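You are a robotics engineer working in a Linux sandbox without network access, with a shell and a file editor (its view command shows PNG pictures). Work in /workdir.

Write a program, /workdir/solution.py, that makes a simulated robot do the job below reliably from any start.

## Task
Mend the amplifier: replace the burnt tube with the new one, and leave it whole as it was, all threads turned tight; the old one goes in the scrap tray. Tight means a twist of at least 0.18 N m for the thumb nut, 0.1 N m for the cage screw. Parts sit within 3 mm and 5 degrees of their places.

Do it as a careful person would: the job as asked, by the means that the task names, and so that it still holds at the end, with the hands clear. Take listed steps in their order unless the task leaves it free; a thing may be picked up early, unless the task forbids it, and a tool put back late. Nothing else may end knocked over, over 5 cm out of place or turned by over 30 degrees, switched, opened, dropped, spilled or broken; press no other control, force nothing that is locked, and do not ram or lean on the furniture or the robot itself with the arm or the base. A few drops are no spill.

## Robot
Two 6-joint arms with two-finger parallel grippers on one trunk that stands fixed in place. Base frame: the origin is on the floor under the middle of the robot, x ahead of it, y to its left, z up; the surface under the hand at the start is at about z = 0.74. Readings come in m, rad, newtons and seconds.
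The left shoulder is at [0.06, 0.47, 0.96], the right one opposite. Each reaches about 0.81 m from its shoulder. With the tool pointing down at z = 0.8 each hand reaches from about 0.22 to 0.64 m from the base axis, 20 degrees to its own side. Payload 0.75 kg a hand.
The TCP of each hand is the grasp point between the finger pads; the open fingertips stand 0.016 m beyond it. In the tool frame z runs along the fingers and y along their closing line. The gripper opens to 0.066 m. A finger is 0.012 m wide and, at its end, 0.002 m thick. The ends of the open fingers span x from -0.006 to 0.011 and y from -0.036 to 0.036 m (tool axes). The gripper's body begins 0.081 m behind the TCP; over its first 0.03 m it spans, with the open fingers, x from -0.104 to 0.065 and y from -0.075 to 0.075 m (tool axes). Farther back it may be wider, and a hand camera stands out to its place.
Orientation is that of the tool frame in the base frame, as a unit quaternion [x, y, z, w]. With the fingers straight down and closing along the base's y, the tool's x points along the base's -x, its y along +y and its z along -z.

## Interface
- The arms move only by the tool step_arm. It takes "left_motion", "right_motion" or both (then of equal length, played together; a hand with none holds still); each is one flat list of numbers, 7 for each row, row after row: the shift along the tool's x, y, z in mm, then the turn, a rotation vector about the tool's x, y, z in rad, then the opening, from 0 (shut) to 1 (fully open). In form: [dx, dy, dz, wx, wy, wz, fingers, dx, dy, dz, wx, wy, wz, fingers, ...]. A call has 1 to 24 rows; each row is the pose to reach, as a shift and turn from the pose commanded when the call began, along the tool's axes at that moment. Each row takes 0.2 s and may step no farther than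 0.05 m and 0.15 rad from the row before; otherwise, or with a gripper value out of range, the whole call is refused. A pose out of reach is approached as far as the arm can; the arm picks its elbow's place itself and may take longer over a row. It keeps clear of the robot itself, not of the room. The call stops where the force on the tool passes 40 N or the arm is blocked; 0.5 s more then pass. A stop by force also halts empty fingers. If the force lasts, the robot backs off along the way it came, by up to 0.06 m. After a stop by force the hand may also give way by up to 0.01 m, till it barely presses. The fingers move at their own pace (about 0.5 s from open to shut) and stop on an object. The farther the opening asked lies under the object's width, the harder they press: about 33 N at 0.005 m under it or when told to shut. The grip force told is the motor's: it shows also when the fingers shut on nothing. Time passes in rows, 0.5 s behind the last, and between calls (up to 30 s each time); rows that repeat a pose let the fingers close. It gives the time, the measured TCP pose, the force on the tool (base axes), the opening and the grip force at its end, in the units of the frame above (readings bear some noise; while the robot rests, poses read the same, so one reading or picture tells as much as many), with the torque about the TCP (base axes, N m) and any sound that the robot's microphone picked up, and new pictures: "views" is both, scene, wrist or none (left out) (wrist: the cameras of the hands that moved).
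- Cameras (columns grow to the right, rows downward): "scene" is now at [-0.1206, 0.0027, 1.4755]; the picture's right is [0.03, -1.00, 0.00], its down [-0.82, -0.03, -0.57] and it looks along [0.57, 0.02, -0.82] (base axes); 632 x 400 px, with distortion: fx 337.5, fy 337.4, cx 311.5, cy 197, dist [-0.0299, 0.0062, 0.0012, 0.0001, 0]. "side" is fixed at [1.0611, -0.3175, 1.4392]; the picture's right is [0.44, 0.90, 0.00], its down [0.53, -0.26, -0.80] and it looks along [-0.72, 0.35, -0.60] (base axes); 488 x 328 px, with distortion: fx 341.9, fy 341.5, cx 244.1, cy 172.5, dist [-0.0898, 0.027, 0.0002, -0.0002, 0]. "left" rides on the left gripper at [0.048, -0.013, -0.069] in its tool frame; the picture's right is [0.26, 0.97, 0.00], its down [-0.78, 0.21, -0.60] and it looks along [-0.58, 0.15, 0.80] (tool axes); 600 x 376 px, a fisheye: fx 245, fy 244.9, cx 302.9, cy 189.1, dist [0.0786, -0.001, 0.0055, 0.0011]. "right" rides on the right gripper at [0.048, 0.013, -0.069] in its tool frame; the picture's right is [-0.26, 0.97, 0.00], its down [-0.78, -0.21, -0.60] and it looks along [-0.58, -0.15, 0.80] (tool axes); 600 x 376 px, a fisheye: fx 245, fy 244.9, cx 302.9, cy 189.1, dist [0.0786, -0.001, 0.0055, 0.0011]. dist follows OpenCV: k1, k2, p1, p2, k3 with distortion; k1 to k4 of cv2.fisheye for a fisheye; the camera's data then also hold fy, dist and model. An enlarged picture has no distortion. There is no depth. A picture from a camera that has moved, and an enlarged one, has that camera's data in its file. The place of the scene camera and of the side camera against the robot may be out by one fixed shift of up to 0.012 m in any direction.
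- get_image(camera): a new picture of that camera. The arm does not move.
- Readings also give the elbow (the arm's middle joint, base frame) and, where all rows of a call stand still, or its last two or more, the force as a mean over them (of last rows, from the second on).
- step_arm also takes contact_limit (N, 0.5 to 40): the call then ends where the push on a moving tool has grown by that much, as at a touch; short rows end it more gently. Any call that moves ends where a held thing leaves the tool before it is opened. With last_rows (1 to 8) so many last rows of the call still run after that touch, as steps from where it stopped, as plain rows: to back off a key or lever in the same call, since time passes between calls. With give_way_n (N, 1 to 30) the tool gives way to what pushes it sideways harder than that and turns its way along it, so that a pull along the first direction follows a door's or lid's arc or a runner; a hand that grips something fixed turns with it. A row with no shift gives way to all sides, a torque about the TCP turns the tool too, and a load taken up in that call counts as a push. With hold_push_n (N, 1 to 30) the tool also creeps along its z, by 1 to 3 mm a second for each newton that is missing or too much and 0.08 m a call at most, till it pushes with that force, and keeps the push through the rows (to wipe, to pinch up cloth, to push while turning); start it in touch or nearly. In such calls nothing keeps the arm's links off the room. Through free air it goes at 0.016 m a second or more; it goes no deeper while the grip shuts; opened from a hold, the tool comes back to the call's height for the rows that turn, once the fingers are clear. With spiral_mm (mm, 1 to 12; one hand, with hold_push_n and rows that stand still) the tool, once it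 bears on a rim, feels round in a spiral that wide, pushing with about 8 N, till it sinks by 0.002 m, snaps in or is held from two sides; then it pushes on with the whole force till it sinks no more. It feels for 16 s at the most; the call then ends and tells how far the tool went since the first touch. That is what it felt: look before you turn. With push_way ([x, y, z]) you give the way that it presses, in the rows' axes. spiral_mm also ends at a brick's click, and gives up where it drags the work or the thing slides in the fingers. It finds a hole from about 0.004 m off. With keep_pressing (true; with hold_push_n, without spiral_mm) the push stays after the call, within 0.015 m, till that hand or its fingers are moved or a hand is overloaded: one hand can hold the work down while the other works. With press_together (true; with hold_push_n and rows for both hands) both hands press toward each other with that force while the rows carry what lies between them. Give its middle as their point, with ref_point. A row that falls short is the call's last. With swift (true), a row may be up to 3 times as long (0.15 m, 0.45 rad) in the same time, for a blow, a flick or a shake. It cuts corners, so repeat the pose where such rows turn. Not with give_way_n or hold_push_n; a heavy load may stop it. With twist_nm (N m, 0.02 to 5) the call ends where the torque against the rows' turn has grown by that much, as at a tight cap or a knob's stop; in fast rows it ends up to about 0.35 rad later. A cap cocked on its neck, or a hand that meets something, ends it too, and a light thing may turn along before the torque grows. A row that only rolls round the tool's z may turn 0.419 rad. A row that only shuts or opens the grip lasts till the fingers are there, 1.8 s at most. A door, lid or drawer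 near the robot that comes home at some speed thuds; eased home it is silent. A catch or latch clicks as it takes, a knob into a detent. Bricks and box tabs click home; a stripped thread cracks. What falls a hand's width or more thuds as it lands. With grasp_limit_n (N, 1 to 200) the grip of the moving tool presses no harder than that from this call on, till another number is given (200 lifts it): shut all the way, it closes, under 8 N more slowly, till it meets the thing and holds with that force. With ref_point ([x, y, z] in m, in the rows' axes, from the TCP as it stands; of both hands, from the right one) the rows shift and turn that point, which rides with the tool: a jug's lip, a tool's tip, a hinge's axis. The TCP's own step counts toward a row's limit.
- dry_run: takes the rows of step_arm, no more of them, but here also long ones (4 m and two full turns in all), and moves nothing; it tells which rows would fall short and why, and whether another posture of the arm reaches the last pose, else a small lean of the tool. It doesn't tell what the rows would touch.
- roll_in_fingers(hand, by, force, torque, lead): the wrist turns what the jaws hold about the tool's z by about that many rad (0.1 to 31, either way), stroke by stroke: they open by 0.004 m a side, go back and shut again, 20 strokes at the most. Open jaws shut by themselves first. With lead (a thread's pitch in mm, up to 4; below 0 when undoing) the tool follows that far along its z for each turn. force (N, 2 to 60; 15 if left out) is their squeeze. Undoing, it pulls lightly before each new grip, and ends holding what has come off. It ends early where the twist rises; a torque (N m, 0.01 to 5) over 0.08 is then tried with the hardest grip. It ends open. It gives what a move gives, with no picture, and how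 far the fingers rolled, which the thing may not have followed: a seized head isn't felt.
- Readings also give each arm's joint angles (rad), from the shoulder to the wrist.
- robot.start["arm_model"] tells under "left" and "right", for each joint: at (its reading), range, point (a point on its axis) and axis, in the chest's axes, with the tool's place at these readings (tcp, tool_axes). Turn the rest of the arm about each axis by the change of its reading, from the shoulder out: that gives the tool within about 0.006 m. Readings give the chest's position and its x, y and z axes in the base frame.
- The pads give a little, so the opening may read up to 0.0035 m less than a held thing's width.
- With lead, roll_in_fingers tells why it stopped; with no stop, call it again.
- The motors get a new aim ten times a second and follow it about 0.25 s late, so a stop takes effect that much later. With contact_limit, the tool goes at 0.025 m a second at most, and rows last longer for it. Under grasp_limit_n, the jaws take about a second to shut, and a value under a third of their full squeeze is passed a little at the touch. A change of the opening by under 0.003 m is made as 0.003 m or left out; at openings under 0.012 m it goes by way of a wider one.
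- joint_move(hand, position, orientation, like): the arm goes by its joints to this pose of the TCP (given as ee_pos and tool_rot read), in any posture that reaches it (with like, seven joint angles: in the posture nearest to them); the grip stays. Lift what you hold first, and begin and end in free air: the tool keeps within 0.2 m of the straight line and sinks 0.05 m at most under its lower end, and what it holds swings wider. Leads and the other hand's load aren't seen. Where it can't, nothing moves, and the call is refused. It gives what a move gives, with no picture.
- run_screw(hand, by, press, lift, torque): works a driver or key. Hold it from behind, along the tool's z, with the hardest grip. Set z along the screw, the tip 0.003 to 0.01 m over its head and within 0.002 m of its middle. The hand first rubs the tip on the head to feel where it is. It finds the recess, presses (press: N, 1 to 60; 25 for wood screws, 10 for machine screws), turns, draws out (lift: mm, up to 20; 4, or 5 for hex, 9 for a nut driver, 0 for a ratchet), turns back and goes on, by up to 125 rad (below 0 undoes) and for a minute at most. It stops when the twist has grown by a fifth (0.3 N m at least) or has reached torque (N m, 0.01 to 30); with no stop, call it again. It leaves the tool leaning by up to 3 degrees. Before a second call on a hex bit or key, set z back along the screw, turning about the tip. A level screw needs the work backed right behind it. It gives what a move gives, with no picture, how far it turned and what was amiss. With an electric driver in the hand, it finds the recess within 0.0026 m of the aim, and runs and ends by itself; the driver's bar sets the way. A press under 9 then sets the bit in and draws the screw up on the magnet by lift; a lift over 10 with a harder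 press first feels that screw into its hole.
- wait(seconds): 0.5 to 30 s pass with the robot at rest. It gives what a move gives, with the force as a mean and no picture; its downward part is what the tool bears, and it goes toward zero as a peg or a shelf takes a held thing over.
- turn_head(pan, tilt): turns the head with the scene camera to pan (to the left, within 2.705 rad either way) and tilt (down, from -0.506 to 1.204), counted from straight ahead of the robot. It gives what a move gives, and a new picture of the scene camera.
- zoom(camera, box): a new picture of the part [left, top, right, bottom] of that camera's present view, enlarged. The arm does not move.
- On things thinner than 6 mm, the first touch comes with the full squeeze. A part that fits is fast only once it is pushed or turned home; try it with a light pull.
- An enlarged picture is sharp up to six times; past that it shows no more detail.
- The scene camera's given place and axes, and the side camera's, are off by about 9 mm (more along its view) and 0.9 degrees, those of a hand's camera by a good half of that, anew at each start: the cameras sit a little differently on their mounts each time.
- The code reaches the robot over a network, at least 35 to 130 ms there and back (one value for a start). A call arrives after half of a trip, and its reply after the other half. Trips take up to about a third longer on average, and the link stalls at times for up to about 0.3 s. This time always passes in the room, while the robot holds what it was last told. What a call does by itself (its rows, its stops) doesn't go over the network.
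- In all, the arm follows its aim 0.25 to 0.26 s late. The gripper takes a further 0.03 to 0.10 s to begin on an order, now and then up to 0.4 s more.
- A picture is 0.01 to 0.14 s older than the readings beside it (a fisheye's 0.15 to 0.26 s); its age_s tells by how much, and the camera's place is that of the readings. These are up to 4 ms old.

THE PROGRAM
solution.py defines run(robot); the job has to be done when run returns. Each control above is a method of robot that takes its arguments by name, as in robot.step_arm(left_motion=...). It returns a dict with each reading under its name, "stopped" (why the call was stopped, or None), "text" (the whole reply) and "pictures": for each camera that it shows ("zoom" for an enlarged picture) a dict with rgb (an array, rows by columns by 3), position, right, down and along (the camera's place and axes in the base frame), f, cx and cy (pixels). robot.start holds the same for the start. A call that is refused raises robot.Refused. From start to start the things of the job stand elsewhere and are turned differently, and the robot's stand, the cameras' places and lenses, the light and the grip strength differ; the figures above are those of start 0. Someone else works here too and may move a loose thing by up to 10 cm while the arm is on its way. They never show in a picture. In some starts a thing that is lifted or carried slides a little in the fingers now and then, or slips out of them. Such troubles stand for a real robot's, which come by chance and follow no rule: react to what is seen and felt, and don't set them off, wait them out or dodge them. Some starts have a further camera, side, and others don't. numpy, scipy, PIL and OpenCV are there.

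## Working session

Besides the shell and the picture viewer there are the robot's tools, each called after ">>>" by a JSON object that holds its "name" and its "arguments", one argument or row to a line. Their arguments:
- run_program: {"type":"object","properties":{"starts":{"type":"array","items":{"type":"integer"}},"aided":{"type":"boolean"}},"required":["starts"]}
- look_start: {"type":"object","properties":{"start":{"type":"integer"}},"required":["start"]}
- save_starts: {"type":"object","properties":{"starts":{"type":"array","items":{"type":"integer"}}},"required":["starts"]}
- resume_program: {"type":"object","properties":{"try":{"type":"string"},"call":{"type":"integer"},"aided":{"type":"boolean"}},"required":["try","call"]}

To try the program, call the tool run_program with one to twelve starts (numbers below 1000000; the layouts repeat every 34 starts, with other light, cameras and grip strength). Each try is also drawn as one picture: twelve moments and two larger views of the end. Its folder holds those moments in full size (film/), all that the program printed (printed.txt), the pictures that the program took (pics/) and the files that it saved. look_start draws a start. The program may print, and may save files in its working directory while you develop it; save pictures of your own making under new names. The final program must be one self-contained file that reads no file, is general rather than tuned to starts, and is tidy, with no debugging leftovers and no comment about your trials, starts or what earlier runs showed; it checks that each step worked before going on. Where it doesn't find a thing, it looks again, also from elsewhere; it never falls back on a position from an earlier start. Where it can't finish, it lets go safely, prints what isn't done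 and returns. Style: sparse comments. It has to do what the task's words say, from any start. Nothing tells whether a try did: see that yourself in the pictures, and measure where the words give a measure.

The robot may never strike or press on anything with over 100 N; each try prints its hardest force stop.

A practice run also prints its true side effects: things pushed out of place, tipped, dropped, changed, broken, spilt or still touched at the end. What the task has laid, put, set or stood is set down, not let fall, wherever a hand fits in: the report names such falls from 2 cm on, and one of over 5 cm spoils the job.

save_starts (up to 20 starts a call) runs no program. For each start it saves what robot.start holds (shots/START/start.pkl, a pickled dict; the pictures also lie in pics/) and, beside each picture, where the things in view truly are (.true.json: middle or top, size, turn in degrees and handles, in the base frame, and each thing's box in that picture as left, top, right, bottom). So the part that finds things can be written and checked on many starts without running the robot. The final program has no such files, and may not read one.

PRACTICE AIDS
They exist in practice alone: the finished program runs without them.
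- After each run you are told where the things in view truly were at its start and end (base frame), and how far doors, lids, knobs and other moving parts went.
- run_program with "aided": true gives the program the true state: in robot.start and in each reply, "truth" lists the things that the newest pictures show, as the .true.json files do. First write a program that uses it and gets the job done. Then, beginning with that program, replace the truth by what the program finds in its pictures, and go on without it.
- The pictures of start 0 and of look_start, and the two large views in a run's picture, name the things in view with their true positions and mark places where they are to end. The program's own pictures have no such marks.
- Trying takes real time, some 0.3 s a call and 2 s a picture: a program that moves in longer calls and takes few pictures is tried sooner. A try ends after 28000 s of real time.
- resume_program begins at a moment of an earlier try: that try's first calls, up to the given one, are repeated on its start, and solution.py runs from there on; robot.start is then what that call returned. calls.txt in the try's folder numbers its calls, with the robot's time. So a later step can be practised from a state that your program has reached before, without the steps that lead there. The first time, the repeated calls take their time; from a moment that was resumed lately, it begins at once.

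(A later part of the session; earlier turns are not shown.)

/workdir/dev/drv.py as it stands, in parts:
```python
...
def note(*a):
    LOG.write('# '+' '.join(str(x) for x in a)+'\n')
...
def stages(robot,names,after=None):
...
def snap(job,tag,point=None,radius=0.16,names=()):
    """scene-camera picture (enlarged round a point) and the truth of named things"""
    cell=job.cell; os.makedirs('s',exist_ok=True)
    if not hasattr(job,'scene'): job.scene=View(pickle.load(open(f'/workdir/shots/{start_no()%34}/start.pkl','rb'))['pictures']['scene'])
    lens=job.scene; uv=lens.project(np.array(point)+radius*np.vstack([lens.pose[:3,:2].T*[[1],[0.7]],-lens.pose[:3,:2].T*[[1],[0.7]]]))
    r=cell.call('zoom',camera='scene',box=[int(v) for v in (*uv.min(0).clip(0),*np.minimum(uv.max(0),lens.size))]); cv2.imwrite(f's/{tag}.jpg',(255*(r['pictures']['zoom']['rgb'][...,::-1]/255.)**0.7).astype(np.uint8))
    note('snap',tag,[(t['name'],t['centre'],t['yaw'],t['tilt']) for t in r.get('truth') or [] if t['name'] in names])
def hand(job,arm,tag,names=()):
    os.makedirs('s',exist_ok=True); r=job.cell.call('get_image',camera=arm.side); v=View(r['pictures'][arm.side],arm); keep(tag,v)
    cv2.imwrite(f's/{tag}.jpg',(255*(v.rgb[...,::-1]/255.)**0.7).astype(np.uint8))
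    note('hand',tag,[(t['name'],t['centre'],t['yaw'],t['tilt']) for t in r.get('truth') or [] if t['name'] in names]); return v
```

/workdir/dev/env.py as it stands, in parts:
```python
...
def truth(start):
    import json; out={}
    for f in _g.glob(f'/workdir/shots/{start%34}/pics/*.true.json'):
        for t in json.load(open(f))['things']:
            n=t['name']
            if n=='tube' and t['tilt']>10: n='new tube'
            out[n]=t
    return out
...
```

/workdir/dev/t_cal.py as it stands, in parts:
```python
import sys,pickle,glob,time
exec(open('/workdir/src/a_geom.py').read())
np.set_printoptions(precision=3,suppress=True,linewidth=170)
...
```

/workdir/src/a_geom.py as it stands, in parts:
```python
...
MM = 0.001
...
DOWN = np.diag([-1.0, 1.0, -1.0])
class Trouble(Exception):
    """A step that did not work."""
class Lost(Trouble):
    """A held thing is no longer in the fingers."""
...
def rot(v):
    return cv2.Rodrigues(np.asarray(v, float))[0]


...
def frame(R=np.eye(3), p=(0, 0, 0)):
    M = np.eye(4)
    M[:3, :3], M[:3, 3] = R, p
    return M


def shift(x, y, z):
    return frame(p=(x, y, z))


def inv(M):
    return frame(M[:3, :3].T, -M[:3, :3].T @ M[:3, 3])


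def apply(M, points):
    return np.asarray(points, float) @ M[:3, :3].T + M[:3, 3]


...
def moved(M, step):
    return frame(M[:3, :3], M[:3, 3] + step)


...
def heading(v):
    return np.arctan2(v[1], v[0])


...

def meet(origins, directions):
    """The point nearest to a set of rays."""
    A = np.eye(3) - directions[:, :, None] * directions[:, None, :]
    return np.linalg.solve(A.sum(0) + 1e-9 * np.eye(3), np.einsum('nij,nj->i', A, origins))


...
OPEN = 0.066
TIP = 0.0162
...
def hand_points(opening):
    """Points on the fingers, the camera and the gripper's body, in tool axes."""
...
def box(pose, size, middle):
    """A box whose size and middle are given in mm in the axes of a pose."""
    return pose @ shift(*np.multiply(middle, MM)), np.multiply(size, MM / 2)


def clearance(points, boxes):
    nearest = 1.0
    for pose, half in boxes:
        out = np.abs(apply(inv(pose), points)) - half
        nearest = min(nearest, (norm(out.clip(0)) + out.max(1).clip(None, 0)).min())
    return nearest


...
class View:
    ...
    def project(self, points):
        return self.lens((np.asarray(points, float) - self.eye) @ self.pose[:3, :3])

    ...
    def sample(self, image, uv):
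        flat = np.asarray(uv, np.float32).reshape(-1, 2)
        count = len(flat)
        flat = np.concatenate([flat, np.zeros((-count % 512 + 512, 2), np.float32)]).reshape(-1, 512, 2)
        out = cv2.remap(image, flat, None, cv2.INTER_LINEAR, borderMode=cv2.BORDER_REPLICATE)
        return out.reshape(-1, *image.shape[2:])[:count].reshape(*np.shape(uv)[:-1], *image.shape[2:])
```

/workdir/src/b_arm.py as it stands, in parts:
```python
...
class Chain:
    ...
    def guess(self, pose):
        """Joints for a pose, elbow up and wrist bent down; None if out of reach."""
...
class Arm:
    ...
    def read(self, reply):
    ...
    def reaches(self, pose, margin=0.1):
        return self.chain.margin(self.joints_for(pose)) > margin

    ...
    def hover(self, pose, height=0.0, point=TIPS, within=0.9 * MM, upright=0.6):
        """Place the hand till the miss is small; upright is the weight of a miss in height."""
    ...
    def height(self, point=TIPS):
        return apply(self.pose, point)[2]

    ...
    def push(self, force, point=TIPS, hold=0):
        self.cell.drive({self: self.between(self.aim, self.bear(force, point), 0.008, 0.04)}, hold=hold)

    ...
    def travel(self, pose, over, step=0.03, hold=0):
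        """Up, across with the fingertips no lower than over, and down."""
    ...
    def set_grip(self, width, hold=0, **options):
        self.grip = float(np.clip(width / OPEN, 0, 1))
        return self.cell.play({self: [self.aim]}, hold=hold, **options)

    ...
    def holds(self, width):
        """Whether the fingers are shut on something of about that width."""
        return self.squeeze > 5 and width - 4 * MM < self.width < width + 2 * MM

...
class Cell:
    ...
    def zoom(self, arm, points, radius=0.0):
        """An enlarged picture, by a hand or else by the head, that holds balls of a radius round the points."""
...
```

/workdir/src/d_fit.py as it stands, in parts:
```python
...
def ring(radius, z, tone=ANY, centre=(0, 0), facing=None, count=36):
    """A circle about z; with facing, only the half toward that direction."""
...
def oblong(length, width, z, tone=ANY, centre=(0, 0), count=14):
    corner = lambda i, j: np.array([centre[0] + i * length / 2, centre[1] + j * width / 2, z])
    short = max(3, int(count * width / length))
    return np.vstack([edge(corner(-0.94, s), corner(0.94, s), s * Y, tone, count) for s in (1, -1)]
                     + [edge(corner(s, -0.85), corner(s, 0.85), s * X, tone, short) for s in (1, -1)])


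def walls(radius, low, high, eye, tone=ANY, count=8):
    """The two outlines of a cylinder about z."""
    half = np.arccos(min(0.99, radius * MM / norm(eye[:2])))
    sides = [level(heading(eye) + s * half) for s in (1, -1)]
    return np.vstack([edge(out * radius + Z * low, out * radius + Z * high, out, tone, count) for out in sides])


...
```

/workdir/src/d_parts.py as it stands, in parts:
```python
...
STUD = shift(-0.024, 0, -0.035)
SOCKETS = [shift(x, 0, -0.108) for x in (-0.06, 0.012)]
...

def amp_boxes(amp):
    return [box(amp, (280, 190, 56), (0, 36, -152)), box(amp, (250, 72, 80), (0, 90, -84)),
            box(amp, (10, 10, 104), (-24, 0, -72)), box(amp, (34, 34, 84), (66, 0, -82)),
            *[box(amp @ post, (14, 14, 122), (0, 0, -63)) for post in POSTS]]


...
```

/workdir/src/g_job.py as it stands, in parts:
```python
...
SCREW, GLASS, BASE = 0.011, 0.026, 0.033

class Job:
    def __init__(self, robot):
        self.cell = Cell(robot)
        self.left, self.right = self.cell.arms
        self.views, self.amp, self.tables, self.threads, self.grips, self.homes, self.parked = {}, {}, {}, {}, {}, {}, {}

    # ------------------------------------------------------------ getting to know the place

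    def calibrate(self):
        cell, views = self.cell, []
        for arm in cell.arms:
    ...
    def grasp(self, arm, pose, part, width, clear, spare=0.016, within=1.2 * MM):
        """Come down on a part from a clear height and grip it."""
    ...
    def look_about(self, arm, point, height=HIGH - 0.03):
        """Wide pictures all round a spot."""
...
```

```bash
cd /workdir && cat dev/drv.py dev/env.py dev/lg.sh mont.py; cat solution.py; ls runs | tail -30; df -h /workdir | tail -1
```

```text
# development driver: logs, overlays, checkpoints
exec(open('/workdir/dev/env.py').read())
import traceback, inspect, io
class Bot:
    def __init__(s,robot): s.robot=robot; s.start=robot.start; s.Refused=robot.Refused; s.n=0; s.clock=robot.start['clock']; s.last=robot.start; s.job=None; s.truth={}
    def __getattr__(s,name):
        def f(**kw):
            r=getattr(s.robot,name)(**kw); s.n+=1; s.clock=r.get('clock',s.clock); s.last=r
            for t in r.get('truth') or []: s.truth.setdefault(t['name'],[]); s.truth[t['name']]=[x for x in s.truth[t['name']] if x[0]==s.n]+[(s.n,t)]
            who=[f.function for f in inspect.stack(0)[2:8] if '/src/' in f.filename and f.function not in ('play','drive','call')][:3]
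            if name=='step_arm':
                for a in s.job.cell.arms:
                    if a.side+'_motion' in kw:
                        a.read(r); LOG.write(f"{s.n} {s.clock:.1f} {a.side[0]} {'<'.join(who)} n={len(kw[a.side+'_motion'])//7} tip={(apply(a.pose,TIPS)*1000).round(1)} tilt={np.degrees(a.pose[:2,2]).round(1)} q6={a.q[5]:.3f} bend={a.q[2]-a.chain.straight:.2f} w={a.width*1000:.1f} sq={a.squeeze:.0f} F={a.force} {extra(r)}\n")
            else: LOG.write(f"{s.n} {s.clock:.1f} {name} {'<'.join(who)} {extra(r)[:200] if name not in ('zoom','get_image') else ''}\n")
            LOG.flush()
            return r
        return f
def note(*a):
    LOG.write('# '+' '.join(str(x) for x in a)+'\n')
_fit=sol.fit; FITS=[]
def fit_logged(shape,pose,views,shifts,turns=(0,0,0),grain=0.2,**k):
    M,q=_fit(shape,pose,views,shifts,turns,grain,**k); g=gap(pose,M); name=getattr(shape,'__name__','shape'); i=len(FITS)
    note(f'fit{i} {name} v={len(views)} at {(M[:3,3]*1000).round(1)} moved {(g[:3]*1000).round(1)} {np.degrees(g[3:]).round(1)} merit {q:.2f}')
    for j,v in enumerate(views[:3]):
        try: cv2.imwrite(f'f/{i:03d}_{j}.jpg',draw(v,shape,M,300,label=f'{i} {name[:-6]} {q:.2f}'))
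        except Exception as e: note('draw',e)
    for v in views:
        if not hasattr(v,'vid'): v.vid=len(SHOTS); keep(v.vid,v)
    FITS.append(dict(name=name,guess=pose,pose=M,merit=q,views=[v.vid for v in views],shifts=shifts,turns=turns,grain=grain))
    return M,q
_place=sol.Arm.place
def place_logged(self,*a,**k):
    m=_place(self,*a,**k); LOG.write(f'#   miss {(m*1000).round(1)} bias {(self.bias*1000).round(1)}\n'); return m
sol.Arm.place=place_logged
sol.fit=fit_logged; sol.note=note
def save(job,bot,name):
    class P(pickle.Pickler):
        def persistent_id(s,o): return 'bot' if o is bot else ('part:'+o.name if isinstance(o,sol.Part) else None)
    for vs in job.views.values():
        for v in vs: v.cache={}
    with open(f'ck_{bot.clock:.1f}_{name}.pkl','wb') as f: P(f).dump(job)
class OldPart: pass
def restore(bot):
    n=start_no(); fs=[f for f in sorted(_g.glob(f'/workdir/runs/*_start{n}/ck_*.pkl')) if abs(float(os.path.basename(f).split('_')[1])-bot.clock)<0.26]
    class U(pickle.Unpickler):
        def persistent_load(s,i): return bot if i=='bot' else next(p for p in vars(sol).values() if isinstance(p,sol.Part) and p.name==i[5:])
        def find_class(s,m,n): return OldPart if n=='Part' else super().find_class(m,n)
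    job=U(open(fs[-1],'rb')).load(); print('restored',fs[-1])
    for vs in job.views.values():
        for v in vs: v.__dict__.pop('vid',None)
    parts={p.name:p for p in vars(sol).values() if isinstance(p,sol.Part)}
    job.parked={parts[p.name]:M for p,M in job.parked.items()}
    job.grips={parts[p.name]:M for p,M in getattr(job,'grips',{}).items()}
    job.homes={parts[p.name]:M for p,M in getattr(job,'homes',{}).items()}
    if not hasattr(job,'tables'): job.tables={a:sol.Table(job.views[a],job.amp[a]) for a in job.cell.arms}
    if not hasattr(job.cell,'head'): job.cell.head=View(pickle.load(open(f'/workdir/shots/{n}/start.pkl','rb'))['pictures']['scene'])
    for a in job.cell.arms:
        if not hasattr(a,'held'): a.held=None
        if not hasattr(a,'bias'): a.bias=np.zeros(3); a.lead=np.zeros(6)
    return job
def stages(robot,names,after=None):
    global LOG,BOT
    LOG=open('log.txt','w'); os.makedirs('f',exist_ok=True); bot=BOT=Bot(robot); t0=time.time()
    job=bot.job=restore(bot) if bot.clock>0 else sol.Job(bot)
    try:
        for name in names:
            label=name if isinstance(name,str) else name.__name__
            note('=====',label); getattr(job,name)() if isinstance(name,str) else name(job)
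            job.cell.call('wait',seconds=0.5); save(job,bot,label); print(f'{label} ok t={bot.clock:.0f} n={bot.n} real={time.time()-t0:.0f}')
    except Exception as e:
        tb=traceback.extract_tb(e.__traceback__); print('FAILED',repr(e),f't={bot.clock:.0f} n={bot.n}',[f'{f.name}:{f.lineno}' for f in tb[1:]])
    finally:
        pickle.dump(SHOTS,open('shots.pkl','wb')); pickle.dump(FITS,open('fits.pkl','wb'))
def snap(job,tag,point=None,radius=0.16,names=()):
    """scene-camera picture (enlarged round a point) and the truth of named things"""
    cell=job.cell; os.makedirs('s',exist_ok=True)
    if not hasattr(job,'scene'): job.scene=View(pickle.load(open(f'/workdir/shots/{start_no()%34}/start.pkl','rb'))['pictures']['scene'])
    lens=job.scene; uv=lens.project(np.array(point)+radius*np.vstack([lens.pose[:3,:2].T*[[1],[0.7]],-lens.pose[:3,:2].T*[[1],[0.7]]]))
    r=cell.call('zoom',camera='scene',box=[int(v) for v in (*uv.min(0).clip(0),*np.minimum(uv.max(0),lens.size))]); cv2.imwrite(f's/{tag}.jpg',(255*(r['pictures']['zoom']['rgb'][...,::-1]/255.)**0.7).astype(np.uint8))
    note('snap',tag,[(t['name'],t['centre'],t['yaw'],t['tilt']) for t in r.get('truth') or [] if t['name'] in names])
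def hand(job,arm,tag,names=()):
    os.makedirs('s',exist_ok=True); r=job.cell.call('get_image',camera=arm.side); v=View(r['pictures'][arm.side],arm); keep(tag,v)
    cv2.imwrite(f's/{tag}.jpg',(255*(v.rgb[...,::-1]/255.)**0.7).astype(np.uint8))
    note('hand',tag,[(t['name'],t['centre'],t['yaw'],t['tilt']) for t in r.get('truth') or [] if t['name'] in names]); return v
import glob as _g, pickle, sys, time, os
import types
sol=types.ModuleType('sol'); sys.modules['sol']=sol
for _f in sorted(_g.glob('/workdir/src/[a-y]_*.py')): exec(compile(open(_f).read(),_f,'exec'),sol.__dict__)
globals().update({k:v for k,v in sol.__dict__.items() if not k.startswith('__')})
np.set_printoptions(precision=4,suppress=True,linewidth=170)
class Rec:
    def __init__(s,robot):
        s.robot=robot; s.log=[('start',{},robot.start)]; s.Refused=robot.Refused; s.start=robot.start
    def __getattr__(s,name):
        def f(**kw):
            r=getattr(s.robot,name)(**kw); s.log.append((name,kw,r)); return r
        return f
    def save(s,fn='log.pkl'): pickle.dump(s.log,open(fn,'wb'))
def rundir(n): return _g.glob(f'/workdir/runs/{n:03d}_*')[0]
def load(n,name='log.pkl'): return pickle.load(open(rundir(n)+'/'+name,'rb'))
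def truth(start):
    import json; out={}
    for f in _g.glob(f'/workdir/shots/{start%34}/pics/*.true.json'):
        for t in json.load(open(f))['things']:
            n=t['name']
            if n=='tube' and t['tilt']>10: n='new tube'
            out[n]=t
    return out
def start_no(): return int(os.getcwd().split('start')[-1].split('_')[0])
SHOTS={}
def keep(name,v):
    SHOTS[name]=dict(rgb=v.rgb,focal=v.focal,centre=v.centre,model=v.model,dist=v.dist,pose=v.pose.copy(),tool=v.owner.pose if hasattr(v.owner,'pose') else None); 
    os.makedirs('s',exist_ok=True); cv2.imwrite(f's/{name}.png',v.rgb[...,::-1]); return v
def shot(d):
    p=dict(rgb=d['rgb'],f=d['focal'][0],fy=d['focal'][1],cx=d['centre'][0],cy=d['centre'][1],model=d['model'],dist=d['dist'],right=d['pose'][:3,0],down=d['pose'][:3,1],along=d['pose'][:3,2],position=d['pose'][:3,3])
    v=View(p); v.tool=d['tool']; return v
def shots(n): return {k:shot(d) for k,d in load(n,'shots.pkl').items()}
def quick(robot,n=None,anchor=True):
    n=start_no() if n is None else n
    rb=Rec(robot); now=robot.start; resumed=now['clock']>0
    if resumed: rb.start=pickle.load(open(f'/workdir/shots/{n}/start.pkl','rb'))
    cell=Cell(rb); cell.reply=now
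    for a,e in zip(cell.arms,pickle.load(open(f'/workdir/dev/cal/{n}.pkl','rb'))): a.errors=e; a.read(now); a.grip=min(1,a.width/OPEN) if a.squeeze<3 else 0
    for a in cell.arms:
        a.aim=a.q+a.sag(a.q)
        if anchor: cell.anchor(a,a.aim)
    return rb,cell
def roll(arm,q6,step=0.4,**o):
    a=arm.aim.copy(); n=int(np.ceil(abs(q6-a[5])/step)); path=[np.r_[a[:5],t] for t in np.linspace(a[5],q6,max(n,1)+1)[1:]]
    return arm.cell.play({arm:path},**o)
def done(rb): rb.save(); pickle.dump(SHOTS,open('shots.pkl','wb'))
def aim_at(arm,point,eye_dir,dist,roll=0):
    """tool pose with the camera looking at point from direction eye_dir, gripper body as high as possible"""
    z=-unit(eye_dir); best=None
    for a in np.arange(0,6.28,0.1):
        x=unit(np.cross(z,Z+1e-3*X)); x=rot(z*a)@x; C=frame(np.c_[x,np.cross(z,x),z],np.array(point)-z*dist); M=C@inv(arm.mount); m=arm.chain.margin(arm.joints_for(M))
        if m>0.05 and (best is None or M[2,3]>best[0]): best=(M[2,3],M)
    return best[1]
def ortho(v,M,xr,yr,px=600,grid=None,gamma=0.7,label=''):
    """view on the xy-plane of frame M; ranges in mm; x to the right, y down"""
    s=px/max(xr[1]-xr[0],yr[1]-yr[0]); xs=xr[0]+np.arange(int((xr[1]-xr[0])*s))/s; ys=yr[0]+np.arange(int((yr[1]-yr[0])*s))/s
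    P=np.stack([*np.meshgrid(xs,ys),np.zeros((len(ys),len(xs)))],-1)*MM
    uv=v.project(apply(M,P)).astype(np.float32); im=cv2.remap(v.rgb[...,::-1].copy(),uv,None,cv2.INTER_CUBIC); im=(255*(im/255.)**gamma).astype(np.uint8)
    if grid:
        o=im.copy()
        for x in np.arange(np.ceil(xr[0]/grid)*grid,xr[1],grid): i=int(round((x-xr[0])*s)); cv2.line(o,(i,0),(i,9999),(0,255,0),1); cv2.putText(im,f'{x:g}',(i+2,10),0,0.35,(0,255,255),1); cv2.putText(o,f'{x:g}',(i+2,10),0,0.35,(0,255,255),1)
        for y in np.arange(np.ceil(yr[0]/grid)*grid,yr[1],grid): i=int(round((y-yr[0])*s)); cv2.line(o,(0,i),(9999,i),(0,255,0),1); cv2.putText(im,f'{y:g}',(2,i-2),0,0.35,(0,255,255),1); cv2.putText(o,f'{y:g}',(2,i-2),0,0.35,(0,255,255),1)
        im=cv2.addWeighted(im,0.72,o,0.28,0)
    cv2.putText(im,label,(30,im.shape[0]-8),0,0.5,(255,255,0),1)
    return im
sys.path.insert(0,'/workdir')
from mont import mont
def plane(p,x,y): return frame(np.c_[x,y,np.cross(x,y)],p)
def crop(v,c,r=40,px=480,gamma=0.6):
    im=v.rgb[...,::-1] if hasattr(v,'rgb') else v; s=px/(2*r)
    xs=c[0]-r+np.arange(px)/s; ys=c[1]-r+np.arange(px)/s
    o=cv2.remap(im.copy(),np.stack(np.meshgrid(xs,ys),-1).astype(np.float32),None,cv2.INTER_CUBIC); o=(255*(o/255.)**gamma).astype(np.uint8); g=10 if r<=60 else 50
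    for x in np.arange(np.ceil(xs[0]/g)*g,xs[-1],g):
        i=int(round((x-xs[0])*s)); cv2.putText(o,f'{x:g}',(i+1,10),0,0.35,(0,255,255),1)
        for y in np.arange(np.ceil(ys[0]/g)*g,ys[-1],g):
            j=int(round((y-ys[0])*s)); cv2.circle(o,(i,j),1,(0,255,0),-1); cv2.putText(o,f'{y:g}',(0,j-1),0,0.35,(0,255,255),1)
    return o
def scene_zoom(cell,point,radius,name,cam='scene'):
    lens=View(cell.robot.start['pictures'][cam]); uv=lens.project(np.array(point)+radius*np.vstack([lens.pose[:3,:2].T,-lens.pose[:3,:2].T]))
    r=cell.call('zoom',camera=cam,box=[int(v) for v in (*uv.min(0),*uv.max(0))]); return keep(name,View(r['pictures']['zoom']))
def extra(r):
    return ' | '.join(l for l in r['text'].split('\n') if not l.startswith(('clock','left_','right_','chest','head','left joints','right joints')))
def st(a,tag='',r=None):
    print(f'{tag:10s} t={a.cell.reply["clock"]:.0f} tip',(apply(a.pose,[0,0,0.0162])*1000).round(1),'tilt',np.degrees(a.pose[:2,2]).round(1),f'q6={a.q[5]:.2f} w={a.width*1000:.1f} sq={a.squeeze}',a.force,a.moment,(r['stopped'] or '') if r else '',extra(r) if r else '')
def tr(r,name): return [(t['centre'],t['yaw'],t['tilt']) for t in r.get('truth',[]) if t['name']==name]
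def pack(v):
    return dict(rgb=v.rgb,focal=v.focal,centre=v.centre,model=v.model,dist=v.dist,pose=v.pose.copy(),tool=v.tool,opening=getattr(v,'opening',0.066),side=getattr(v.owner,'side',None))
def shot(d):
    p=dict(rgb=d['rgb'],f=d['focal'][0],fy=d['focal'][1],cx=d['centre'][0],cy=d['centre'][1],model=d['model'],dist=d['dist'],right=d['pose'][:3,0],down=d['pose'][:3,1],along=d['pose'][:3,2],position=d['pose'][:3,3])
    v=View(p); v.tool=d['tool']; v.opening=d.get('opening',0.066); v.side=d.get('side'); return v
def keep(name,v):
    SHOTS[name]=pack(v); return v
def runs(n): return sorted(_g.glob(f'/workdir/runs/{n:03d}_*'),key=lambda d:int(d.split('start')[-1]))
def shots_in(d): return {k:shot(x) for k,x in pickle.load(open(d+'/shots.pkl','rb')).items()}
def draw(v,shape,pose,px=400,margin=1.5,gamma=0.7,label='',old=None):
    P=apply(pose,shape(apply(inv(pose),v.eye))[:,:3]); uv=v.project(P); hid=v.hides(P)
    c=(uv.min(0)+uv.max(0))/2; r=max((uv.max(0)-uv.min(0)).max()/2*margin,12); s=px/(2*r)
    xs=c[0]-r+np.arange(px)/s; ys=c[1]-r+np.arange(px)/s
    o=cv2.remap(v.rgb[...,::-1].copy(),np.stack(np.meshgrid(xs,ys),-1).astype(np.float32),None,cv2.INTER_CUBIC); o=(255*(o/255.)**gamma).astype(np.uint8)
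    for q,h in zip((uv-c+r)*s,hid): cv2.circle(o,(int(q[0]*16),int(q[1]*16)),18,(255,0,255) if h else (0,255,0),-1,cv2.LINE_AA,4)
    cv2.putText(o,label,(3,13),0,0.45,(0,255,255),1); return o
#!/bin/bash
# lg.sh run from to : compact log
awk -v a=$2 -v b=$3 '/^[0-9]/{n=$1} n>=a && n<=b' runs/$1/log.txt | sed -E 's/ sq=[0-9]+//; s/ +/ /g; s/\[ /[/g; s/ \]/]/g; s/<[a-z_]+<[a-z_]+ / /; s/ bend=[0-9.]+//; s/tip=//; s/tilt=//; s/^([0-9]+) [0-9.]+ /\1 /' | awk '/^# miss/{printf " %s", substr($0,3); next}{printf "\n%s", substr($0,1,170)}'; echo
import sys, cv2, numpy as np
def mont(files, out, cols=2, scale=1.0, gamma=1.0):
    ims=[cv2.imread(f) if isinstance(f,str) else f for f in files]
    if scale!=1: ims=[cv2.resize(i,None,fx=scale,fy=scale,interpolation=cv2.INTER_AREA if scale<1 else cv2.INTER_CUBIC) for i in ims]
    if gamma!=1: ims=[(255*(i/255.)**gamma).astype(np.uint8) for i in ims]
    h=max(i.shape[0] for i in ims); w=max(i.shape[1] for i in ims)
    cols=min(cols,len(ims)); rows=(len(ims)+cols-1)//cols
    M=np.zeros((rows*h,cols*w,3),np.uint8)
    for k,i in enumerate(ims):
        if i.ndim==2: i=cv2.cvtColor(i,cv2.COLOR_GRAY2BGR)
        i=i.copy()
        if isinstance(files[k],str): cv2.putText(i,files[k].split('/')[-1][:-4],(5,15),0,0.5,(0,255,0),1)
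        M[k//cols*h:k//cols*h+i.shape[0],k%cols*w:k%cols*w+i.shape[1]]=i
    cv2.imwrite(out,M)
if __name__=='__main__':
    mont(sys.argv[5:],sys.argv[1],int(sys.argv[2]),float(sys.argv[3]),float(sys.argv[4]))
exec(open('/workdir/dev/drv.py').read())
def nut_trials(job):
    arm=job.left; job.put_over_stud(NUT,0.008); home=job.homes[NUT][0]; goal=home@inv(arm.held); pt=arm.held[:3,3]
    for i,(dx,dy) in enumerate([(0,0),(2.5,0),(0,-3.5)]):
        arm.go(moved(arm.pose,Z*0.03),step=0.008,hold=1); g=moved(goal,np.array([dx,dy,0])*MM)
        arm.hover(moved(g,Z*0.014),point=pt,within=1.0*MM,upright=0.25)
        note('RESULT',dx,dy,round(arm.lower(g,0.003,pt)*1000,1),((arm.pose-goal)[:3,3]*1000).round(1)); snap(job,f'{i}b',job.deck[:3,3]-Z*0.04,0.06,('thumb nut',))
        if i: arm.feel_in(); note('RESULT',((arm.pose-goal)[:3,3]*1000).round(1)); snap(job,f'{i}c',job.deck[:3,3]-Z*0.04,0.06,('thumb nut',))
def run(robot): stages(robot,[nut_trials])
025_start68
025_start69
025_start72
025_start83
026_start68
027_start68
028_start68
028_start72
028_start83
029_start68
029_start83
030_start83
031_start83
032_start83
033_start68
033_start69
033_start72
033_start83
034_start68
035_start68
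036_start68
037_start68
039_start68
040_start68
041_start68
042_start68
043_start68
044_start68
045_start68
046_start68
/dev/vda        252G  7.2G   74G   9% /
```

```bash
cd /workdir && ls runs/045_start68 runs/045_start68/film | head -60; cat runs/045_start68/printed.txt; python3 - <<'E'
exec(open('dev/env.py').read())
for n in (0,1,4,15):
    print(n)
    for k,t in truth(n).items(): print('  ',k,{a:b for a,b in t.items() if a not in('name','box')})
E
```

```text
runs/045_start68:
calls.txt
ck_458.8_nut_off.pkl
ck_493.3_bar_off.pkl
ck_534.1_bar_on.pkl
f
film
film.png
fits.pkl
log.txt
pics
printed.txt
shots.pkl
solution.py

runs/045_start68/film:
00_333s.png
01_353s.png
02_374s.png
03_396s.png
04_417s.png
05_440s.png
06_464s.png
07_489s.png
08_516s.png
09_544s.png
10_573s.png
11_573s.png
restored /workdir/runs/041_start68/ck_334.0_cage_off.pkl
nut_off ok t=459 n=57 real=110
bar_off ok t=493 n=108 real=138
bar_on ok t=534 n=131 real=171
FAILED Trouble('the fingers did not get hold') t=573 n=153 ['nut_trials:3', 'put_over_stud:246', 'fetch:221', 'grasp:149']
0
   tube retainer bar {'centre': [0.409, 0.134, 0.879], 'size': [0.106, 0.038, 0.012], 'yaw': -90.0, 'tilt': 0, 'foot_top_z': [0.873, 0.885]}
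   tube cage {'centre': [0.409, 0.11, 0.873], 'size': [0.252, 0.102, 0.154], 'yaw': -90.0, 'tilt': 0, 'foot_top_z': [0.796, 0.95]}
   rectifier tube {'centre': [0.409, 0.044, 0.838], 'size': [0.033, 0.033, 0.078], 'yaw': -90.0, 'tilt': 0, 'foot_top_z': [0.799, 0.877]}
   tube {'centre': [0.409, 0.098, 0.842], 'size': [0.033, 0.033, 0.086], 'yaw': -90.0, 'tilt': 0, 'foot_top_z': [0.799, 0.885]}
   new tube {'centre': [0.317, -0.064, 0.755], 'size': [0.033, 0.033, 0.086], 'yaw': 11.0, 'tilt': 94, 'foot_top_z': [0.733, 0.778]}
   thumb nut {'centre': [0.409, 0.134, 0.893], 'size': [0.026, 0.026, 0.016], 'yaw': -90.0, 'tilt': 0, 'foot_top_z': [0.885, 0.901]}
   cage screw {'centre': [0.409, 0.002, 0.916], 'size': [0.011, 0.011, 0.016], 'yaw': -90.0, 'tilt': 0, 'foot_top_z': [0.908, 0.924]}
   burnt tube {'centre': [0.409, 0.17, 0.842], 'size': [0.033, 0.033, 0.086], 'yaw': -90.0, 'tilt': 0, 'foot_top_z': [0.799, 0.885]}
   scrap {'top': [0.47, -0.274, 0.744], 'size': [0.104, 0.134], 'yaw': -108.0}
   tube power amplifier {'centre': [0.445, 0.11, 0.829], 'size': [0.28, 0.19, 0.178], 'yaw': -90.0, 'tilt': 0, 'foot_top_z': [0.74, 0.918]}
   cross screwdriver {'centre': [0.497, -0.129, 0.755], 'size': [0.204, 0.034, 0.031], 'yaw': -6.0, 'tilt': 0, 'foot_top_z': [0.74, 0.771], 'handles': [[0.441, -0.123, 0.755]]}
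   scrap tray {'centre': [0.47, -0.274, 0.756], 'size': [0.11, 0.14, 0.032], 'yaw': -108.0, 'tilt': 0, 'foot_top_z': [0.74, 0.772]}
1
   tube retainer bar {'centre': [0.359, -0.016, 0.879], 'size': [0.106, 0.038, 0.012], 'yaw': -90.0, 'tilt': 0, 'foot_top_z': [0.873, 0.885]}
   tube cage {'centre': [0.359, -0.04, 0.873], 'size': [0.252, 0.102, 0.154], 'yaw': -90.0, 'tilt': 0, 'foot_top_z': [0.796, 0.95]}
   rectifier tube {'centre': [0.359, -0.106, 0.838], 'size': [0.033, 0.033, 0.078], 'yaw': -90.0, 'tilt': 0, 'foot_top_z': [0.799, 0.877]}
   tube {'centre': [0.359, -0.052, 0.842], 'size': [0.033, 0.033, 0.086], 'yaw': -90.0, 'tilt': 0, 'foot_top_z': [0.799, 0.885]}
   new tube {'centre': [0.321, -0.388, 0.755], 'size': [0.033, 0.033, 0.086], 'yaw': -48.0, 'tilt': 94, 'foot_top_z': [0.733, 0.778]}
   thumb nut {'centre': [0.359, -0.016, 0.893], 'size': [0.026, 0.026, 0.016], 'yaw': -90.0, 'tilt': 0, 'foot_top_z': [0.885, 0.901]}
   cage screw {'centre': [0.359, -0.148, 0.916], 'size': [0.011, 0.011, 0.016], 'yaw': -90.0, 'tilt': 0, 'foot_top_z': [0.908, 0.924]}
   burnt tube {'centre': [0.359, 0.02, 0.842], 'size': [0.033, 0.033, 0.086], 'yaw': -90.0, 'tilt': 0, 'foot_top_z': [0.799, 0.885]}
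   scrap {'top': [0.442, -0.354, 0.744], 'size': [0.104, 0.134], 'yaw': -88.0}
   tube power amplifier {'centre': [0.395, -0.04, 0.829], 'size': [0.28, 0.19, 0.178], 'yaw': -90.0, 'tilt': 0, 'foot_top_z': [0.74, 0.918]}
   cross screwdriver {'centre': [0.432, -0.232, 0.755], 'size': [0.204, 0.034, 0.031], 'yaw': 10.0, 'tilt': 0, 'foot_top_z': [0.74, 0.771], 'handles': [[0.376, -0.242, 0.755]]}
   scrap tray {'centre': [0.442, -0.354, 0.756], 'size': [0.11, 0.14, 0.032], 'yaw': -88.0, 'tilt': 0, 'foot_top_z': [0.74, 0.772]}
   leaflet {'centre': [0.673, 0.041, 0.873], 'size': [0.42, 0.193, 0.265], 'yaw': -99.0, 'tilt': 0, 'foot_top_z': [0.74, 1.005]}
4
   tube retainer bar {'centre': [0.336, 0.172, 0.879], 'size': [0.106, 0.038, 0.012], 'yaw': -45.0, 'tilt': 0, 'foot_top_z': [0.873, 0.885]}
   tube cage {'centre': [0.353, 0.155, 0.873], 'size': [0.252, 0.102, 0.154], 'yaw': -45.0, 'tilt': 0, 'foot_top_z': [0.796, 0.95]}
   rectifier tube {'centre': [0.4, 0.108, 0.838], 'size': [0.033, 0.033, 0.078], 'yaw': -45.0, 'tilt': 0, 'foot_top_z': [0.799, 0.877]}
   tube {'centre': [0.361, 0.146, 0.842], 'size': [0.033, 0.033, 0.086], 'yaw': -45.0, 'tilt': 0, 'foot_top_z': [0.799, 0.885]}
   new tube {'centre': [0.339, 0.005, 0.755], 'size': [0.033, 0.033, 0.086], 'yaw': 88.0, 'tilt': 94, 'foot_top_z': [0.733, 0.778]}
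   thumb nut {'centre': [0.336, 0.172, 0.893], 'size': [0.026, 0.026, 0.016], 'yaw': -45.0, 'tilt': 0, 'foot_top_z': [0.885, 0.901]}
   cage screw {'centre': [0.429, 0.078, 0.916], 'size': [0.011, 0.011, 0.016], 'yaw': -45.0, 'tilt': 0, 'foot_top_z': [0.908, 0.924]}
   burnt tube {'centre': [0.31, 0.197, 0.842], 'size': [0.033, 0.033, 0.086], 'yaw': -45.0, 'tilt': 0, 'foot_top_z': [0.799, 0.885]}
   scrap {'top': [0.609, -0.059, 0.744], 'size': [0.104, 0.134], 'yaw': -55.0}
   tube power amplifier {'centre': [0.378, 0.18, 0.829], 'size': [0.28, 0.19, 0.178], 'yaw': -45.0, 'tilt': 0, 'foot_top_z': [0.74, 0.918]}
   cross screwdriver {'centre': [0.525, 0.034, 0.755], 'size': [0.204, 0.034, 0.031], 'yaw': 48.0, 'tilt': 0, 'foot_top_z': [0.74, 0.771], 'handles': [[0.487, -0.008, 0.755]]}
   leaflet {'centre': [0.655, 0.282, 0.873], 'size': [0.42, 0.193, 0.265], 'yaw': -35.0, 'tilt': 0, 'foot_top_z': [0.74, 1.005]}
   scrap tray {'centre': [0.609, -0.059, 0.756], 'size': [0.11, 0.14, 0.032], 'yaw': -55.0, 'tilt': 0, 'foot_top_z': [0.74, 0.772]}
15
   tube retainer bar {'centre': [0.459, 0.134, 0.879], 'size': [0.106, 0.038, 0.012], 'yaw': -90.0, 'tilt': 0, 'foot_top_z': [0.873, 0.885]}
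   tube cage {'centre': [0.459, 0.11, 0.873], 'size': [0.252, 0.102, 0.154], 'yaw': -90.0, 'tilt': 0, 'foot_top_z': [0.796, 0.95]}
   rectifier tube {'centre': [0.459, 0.044, 0.838], 'size': [0.033, 0.033, 0.078], 'yaw': -90.0, 'tilt': 0, 'foot_top_z': [0.799, 0.877]}
   tube {'centre': [0.34, -0.2, 0.789], 'size': [0.033, 0.033, 0.086], 'yaw': -90.0, 'tilt': 0, 'foot_top_z': [0.746, 0.832]}
   thumb nut {'centre': [0.459, 0.134, 0.893], 'size': [0.026, 0.026, 0.016], 'yaw': -90.0, 'tilt': 0, 'foot_top_z': [0.885, 0.901]}
   cage screw {'centre': [0.459, 0.002, 0.916], 'size': [0.011, 0.011, 0.016], 'yaw': -90.0, 'tilt': 0, 'foot_top_z': [0.908, 0.924]}
   burnt tube {'centre': [0.459, 0.17, 0.842], 'size': [0.033, 0.033, 0.086], 'yaw': -90.0, 'tilt': 0, 'foot_top_z': [0.799, 0.885]}
   scrap {'top': [0.524, -0.257, 0.744], 'size': [0.104, 0.134], 'yaw': -147.0}
   tube power amplifier {'centre': [0.495, 0.11, 0.829], 'size': [0.28, 0.19, 0.178], 'yaw': -90.0, 'tilt': 0, 'foot_top_z': [0.74, 0.918]}
   cross screwdriver {'centre': [0.516, -0.078, 0.755], 'size': [0.204, 0.034, 0.031], 'yaw': -6.0, 'tilt': 0, 'foot_top_z': [0.74, 0.771], 'handles': [[0.46, -0.073, 0.755]]}
```

View /workdir/start0/pics/000_scene.png

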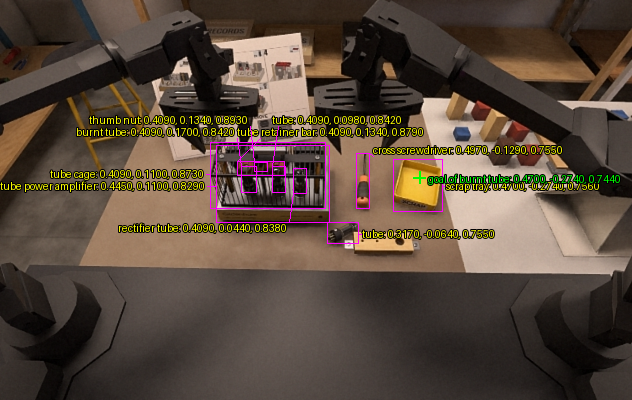

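```bash
cd /workdir && python3 - <<'E'
import re
p='src/a_geom.py'; s=open(p).read()
s=s.replace('''def meet(origins''','''def spun(pose, way):
    """The pose turned about its own z till its y is nearest to a direction."""
    return pose @ frame(rot(Z * (heading(way @ pose[:3, :3]) - np.pi / 2)))


def meet(origins''')
open(p,'w').write(s)
p='src/d_parts.py'; s=open(p).read()
s=s.replace('''def amp_boxes(amp):''','''def tube_foot_shape(eye):
    """The part of a tube that shows while its top is gripped."""
    return np.vstack([walls(16.5, 1, 17, eye, DARK, 14), walls(13, 22, 42, eye, count=14), walls(4, -13, -7, eye, DARK, 5),
                      ring(16.5, 0, DARK, facing=eye, count=44), ring(16.5, 18, facing=eye, count=44)])


def tray_shape(eye):
    """The rim of the scrap tray."""
    return np.vstack([oblong(110, 140, 0, YELLOW, count=18), oblong(104, 134, 0, count=8)])


def amp_boxes(amp):''')
open(p,'w').write(s)
p='src/g_job.py'; s=open(p).read()
s=s.replace('''

class Job:''','''
# Where a tube changes hands, and the tool's poses on it: over its top, and across its base.
MEETING = frame(rot(-X * np.pi / 4), (0.28, 0, 1.0))
END_GRIP = frame(DOWN, Z * 0.046) @ shift(-0.003, 0, -TIP)
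SIDE_GRIP = frame(np.c_[Z, X, Y], (0, -0.005, 0.0067))


class Job:''')
s+='''
    # ------------------------------------------------------------ the tubes

    def find_burnt(self):
        """The burnt tube is the one whose mirror top has gone white."""
        views = self.look_about(self.left, (self.deck @ STUD)[:3, 3], 0.945)
        cap = np.vstack([ring(13 * np.sin(a), 61 + 13 * np.cos(a))[:, :3] for a in (0.2, 0.4, 0.6)])
        light = [np.median([view.sample(view.grey, view.project(apply(self.deck @ socket, cap))) for view in views]) for socket in SOCKETS]
        note('light', light)
        self.burnt = int(np.argmax(light))

    def seat_room(self, grip):
        """The room round the left hand at a pose on the socket's tube; none if it cannot get there."""
        socket = self.deck @ SOCKETS[self.burnt]
        others = amp_boxes(self.deck) + [box(self.deck @ SOCKETS[1 - self.burnt], (28, 28, 76), (0, 0, 38))]
        pose = socket @ grip
        return clearance(apply(pose, hand_points(GLASS + 0.012)), others) * all(self.left.reaches(moved(pose, Z * up), 0.15) for up in (0, 0.05))

    def seat_grip(self):
        return max((frame(rot(Z * turn)) @ END_GRIP for turn in np.arange(0, 2 * np.pi, np.pi / 8)), key=self.seat_room)

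    def pull_tube(self):
        arm, socket = self.left, self.deck @ SOCKETS[self.burnt]
        self.grasp(arm, socket @ self.seat_grip(), socket, GLASS, 0.034, 0.012)
        start = arm.pose
        for force in (8, 14, 20, 26, 32):
            arm.push(-force, hold=1)
            if (arm.pose - start)[2, 3] > 0.012:
                break
        else:
            raise Trouble('the burnt tube does not come out')
        arm.go(moved(start, Z * 0.06), step=0.012)
        if not arm.holds(GLASS):
            raise Lost('the burnt tube has slipped')

    def present(self, arm):
        """Carry the held tube to where it changes hands."""
        pose = MEETING @ inv(spun(arm.held, -X if arm is self.left else Z))
        arm.travel(pose, 1.02, step=0.02, hold=1)

    def see_tube(self, shape, guess, views, shifts, turns, grain=0.3):
        """A fit whose y is toward the first camera; the tube keeps the roll of the guess."""
        pose, merit = fit(shape, spun(guess, views[0].eye - guess[:3, 3]), views, shifts, turns, grain)
        return spun(pose, guess[:3, 1]), merit

    def side_view(self, tube):
        return self.cell.zoom(self.right, apply(tube, Z * 0.016), 0.05)

    def take_by_base(self):
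        """The right hand takes hold of the tube that the left one presents."""
        arm, giver = self.right, self.left
        tube, views = giver.pose @ giver.held, []
        grip = lambda back: spun(tube, MEETING[:3, 1]) @ SIDE_GRIP @ shift(0, 0, -back)
        arm.set_grip(OPEN)
        for back, reach in ((0.075, 14), (0.04, 4)):
            arm.travel(grip(back), arm.height() if views else 1.03, hold=2)
            views.append(self.side_view(tube))
            tube, merit = self.see_tube(tube_foot_shape, tube, views[::-1], (reach, reach / 2, reach), (0, reach / 2, 0))
        if merit < 0.25:
            raise Trouble('the tube is not in the left hand')
        arm.go(grip(0), step=0.015)
        arm.hover(grip(0), within=1.2 * MM)
        arm.set_grip(0)
        if not arm.holds(BASE):
            raise Trouble('the right hand did not get hold')
        arm.held = inv(arm.pose) @ tube
        arm.held[1, 3] = 0

    def withdraw(self, arm, back=0.05):
        arm.held = None
        arm.set_grip(OPEN)
        arm.go(arm.pose @ shift(0, 0, -back), step=0.015, hold=1)
'''
open(p,'w').write(s)
E
cat > solution.py <<'E'
exec(open('/workdir/dev/drv.py').read())
T=('burnt tube',)
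def pull(job):
    job.find_burnt(); job.pull_tube(); snap(job,'pulled',job.deck[:3,3]-Z*0.04,0.12,T)
def pass_over(job):
    job.present(job.left); hand(job,job.left,'l0',T); note(job.left.pose@job.left.held); job.take_by_base(); snap(job,'both',MEETING[:3,3],0.2,T); job.withdraw(job.left); hand(job,job.right,'r1',T); note(job.right.pose@job.right.held)
def run(robot): stages(robot,[pull,pass_over])
E
```

```text
(no output)
```

>>> {"name": "resume_program", "arguments": {
  "try": "045_start68",
  "call": 274,
  "aided": true
}}

```text
start 68: the program crashed; ended at 493 s after 0 calls; force stops 0; side effects: none; picture: runs/047_start68/film.png
truly, at the start (base frame, m): tube retainer bar middle [0.409, 0.134, 0.879], turned -90.0 degrees; tube cage middle [0.409, 0.11, 0.873], turned -90.0 degrees; rectifier tube middle [0.409, 0.044, 0.838], turned -90.0 degrees; tube middle [0.409, 0.098, 0.842], turned -90.0 degrees; tube middle [0.317, -0.064, 0.755], turned 11.0 degrees; thumb nut middle [0.409, 0.134, 0.893], turned -90.0 degrees; cage screw middle [0.409, 0.218, 0.916], turned -90.0 degrees; cage screw middle [0.409, 0.002, 0.916], turned -90.0 degrees; burnt tube middle [0.409, 0.17, 0.842], turned -90.0 degrees; scrap top [0.47, -0.274, 0.744], turned -108.0 degrees; tube power amplifier middle [0.445, 0.11, 0.829], turned -90.0 degrees; cross screwdriver middle [0.497, -0.129, 0.755], turned -6.0 degrees; scrap tray middle [0.47, -0.274, 0.756], turned -108.0 degrees; leaflet middle [0.702, 0.244, 0.873], turned -76.0 degrees
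truly, at the end (base frame, m): tube retainer bar middle [0.296, 0.346, 0.746], turned 0.0 degrees; tube cage middle [0.434, 0.495, 0.817], turned 0.0 degrees; rectifier tube middle [0.409, 0.044, 0.838], turned -90.0 degrees; tube middle [0.409, 0.098, 0.842], turned -90.0 degrees; tube middle [0.317, -0.064, 0.755], turned 11.0 degrees; thumb nut middle [0.446, 0.361, 0.748], turned -31.0 degrees; cage screw middle [0.325, 0.495, 0.86], turned 133.0 degrees; cage screw middle [0.541, 0.496, 0.86], turned 118.0 degrees; burnt tube middle [0.409, 0.17, 0.842], turned -90.0 degrees; scrap top [0.47, -0.274, 0.744], turned -108.0 degrees; tube power amplifier middle [0.445, 0.11, 0.829], turned -90.0 degrees; scrap tray middle [0.47, -0.274, 0.756], turned -108.0 degrees; leaflet middle [0.702, 0.244, 0.873], turned -76.0 degrees; medium diffuser block middle [0.58, -0.535, 0.778], turned 95.0 degrees; cross screwdriver middle [0.497, -0.129, 0.755], turned -6.0 degrees
Traceback (most recent call last):
  File "solution.py", line 7, in run
    def run(robot): stages(robot,[pull,pass_over])
                    ~~~~~~^^^^^^^^^^^^^^^^^^^^^^^^
  File "<string>", line 65, in stages
  File "<string>", line 49, in restore
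IndexError: list index out of range
```

```bash
cd /workdir && sed -n 270,278p runs/045_start68/calls.txt | cut -c1-150; ls runs/*_start68/ck_* ; tail -3 runs/047_start68/calls.txt | cut -c1-200; ls runs/047_start68
```

```text
270 486.2 s step_arm
271 488.6 s step_arm
272 490.8 s step_arm
273 492.2 s step_arm
274 493.3 s wait
275 494.3 s step_arm
276 499.7 s step_arm
277 500.4 s step_arm
278 500.5 s get_image
runs/025_start68/ck_209.3_undo_left_screw.pkl
runs/025_start68/ck_343.1_undo_right_screw.pkl
runs/025_start68/ck_74.5_calibrate.pkl
runs/025_start68/ck_77.0_find_amp.pkl
runs/026_start68/ck_200.2_probe.pkl
runs/027_start68/ck_146.5_probe.pkl
runs/028_start68/ck_181.5_undo_right_screw.pkl
runs/028_start68/ck_277.0_do_right_screw.pkl
runs/028_start68/ck_75.0_calibrate.pkl
runs/028_start68/ck_77.5_find_amp.pkl
runs/029_start68/ck_191.8_undo_right_screw.pkl
runs/029_start68/ck_319.8_do_right_screw.pkl
runs/029_start68/ck_339.2_breakaway.pkl
runs/029_start68/ck_76.4_calibrate.pkl
runs/029_start68/ck_79.2_find_amp.pkl
runs/033_start68/ck_178.4_undo_left_screw.pkl
runs/033_start68/ck_290.1_undo_right_screw.pkl
runs/033_start68/ck_75.6_calibrate.pkl
runs/033_start68/ck_78.1_find_amp.pkl
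runs/034_start68/ck_291.7_prep.pkl
runs/034_start68/ck_332.3_cage_off.pkl
runs/034_start68/ck_333.6_look.pkl
runs/036_start68/ck_353.3_bring.pkl
runs/037_start68/ck_450.6_trials.pkl
runs/039_start68/ck_292.1_ref.pkl
runs/041_start68/ck_334.0_cage_off.pkl
runs/041_start68/ck_455.3_nut_off.pkl
runs/042_start68/ck_336.5_probe.pkl
runs/043_start68/ck_486.7_bar_off.pkl
runs/043_start68/ck_530.8_bar_on.pkl
runs/044_start68/ck_534.1_bring.pkl
runs/044_start68/ck_627.3_trials.pkl
runs/045_start68/ck_458.8_nut_off.pkl
runs/045_start68/ck_493.3_bar_off.pkl
runs/045_start68/ck_534.1_bar_on.pkl
runs/046_start68/ck_612.2_nut_trials.pkl
272 490.5 s step_arm
273 491.9 s step_arm
274 493.0 s wait
calls.txt
f
film
film.png
log.txt
printed.txt
solution.py
```

```bash
cd /workdir && sed -i 's/-bot.clock)<0.26\]/-bot.clock)<1.2]/' dev/drv.py && rm -rf runs/02[5-9]_start*/ck_* runs/034_start68/ck_* runs/039_start68/ck_* runs/04[2346]_start68/ck_* && grep -n "1.2\]" dev/drv.py | cut -c1-60
```

```text
45:    n=start_no(); fs=[f for f in sorted(_g.glob(f'/workdi
```

>>> {"name": "resume_program", "arguments": {
  "try": "045_start68",
  "call": 274,
  "aided": true
}}

```text
start 68: the program ran to its end; ended at 545 s after 34 calls; force stops 0; side effects: pa tube burnt is still touched; picture: runs/048_start68/film.png
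truly, at the start (base frame, m): tube retainer bar middle [0.409, 0.134, 0.879], turned -90.0 degrees; tube cage middle [0.409, 0.11, 0.873], turned -90.0 degrees; rectifier tube middle [0.409, 0.044, 0.838], turned -90.0 degrees; tube middle [0.409, 0.098, 0.842], turned -90.0 degrees; tube middle [0.317, -0.064, 0.755], turned 11.0 degrees; thumb nut middle [0.409, 0.134, 0.893], turned -90.0 degrees; cage screw middle [0.409, 0.218, 0.916], turned -90.0 degrees; cage screw middle [0.409, 0.002, 0.916], turned -90.0 degrees; burnt tube middle [0.409, 0.17, 0.842], turned -90.0 degrees; scrap top [0.47, -0.274, 0.744], turned -108.0 degrees; tube power amplifier middle [0.445, 0.11, 0.829], turned -90.0 degrees; cross screwdriver middle [0.497, -0.129, 0.755], turned -6.0 degrees; scrap tray middle [0.47, -0.274, 0.756], turned -108.0 degrees; leaflet middle [0.702, 0.244, 0.873], turned -76.0 degrees
truly, at the end (base frame, m): tube retainer bar middle [0.296, 0.346, 0.746], turned 0.0 degrees; tube cage middle [0.434, 0.495, 0.817], turned 0.0 degrees; rectifier tube middle [0.409, 0.044, 0.838], turned -90.0 degrees; tube middle [0.409, 0.098, 0.842], turned -90.0 degrees; tube middle [0.317, -0.064, 0.755], turned 11.0 degrees; thumb nut middle [0.446, 0.361, 0.748], turned -31.0 degrees; cage screw middle [0.325, 0.495, 0.86], turned 133.0 degrees; cage screw middle [0.541, 0.496, 0.86], turned 118.0 degrees; burnt tube middle [0.283, 0.022, 1.015], turned -90.0 degrees; scrap top [0.47, -0.274, 0.744], turned -108.0 degrees; tube power amplifier middle [0.445, 0.11, 0.829], turned -90.0 degrees; cross screwdriver middle [0.497, -0.129, 0.755], turned -6.0 degrees; scrap tray middle [0.47, -0.274, 0.756], turned -108.0 degrees
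restored /workdir/runs/045_start68/ck_493.3_bar_off.pkl
pull ok t=525 n=19 real=22
pass_over ok t=545 n=34 real=43
```

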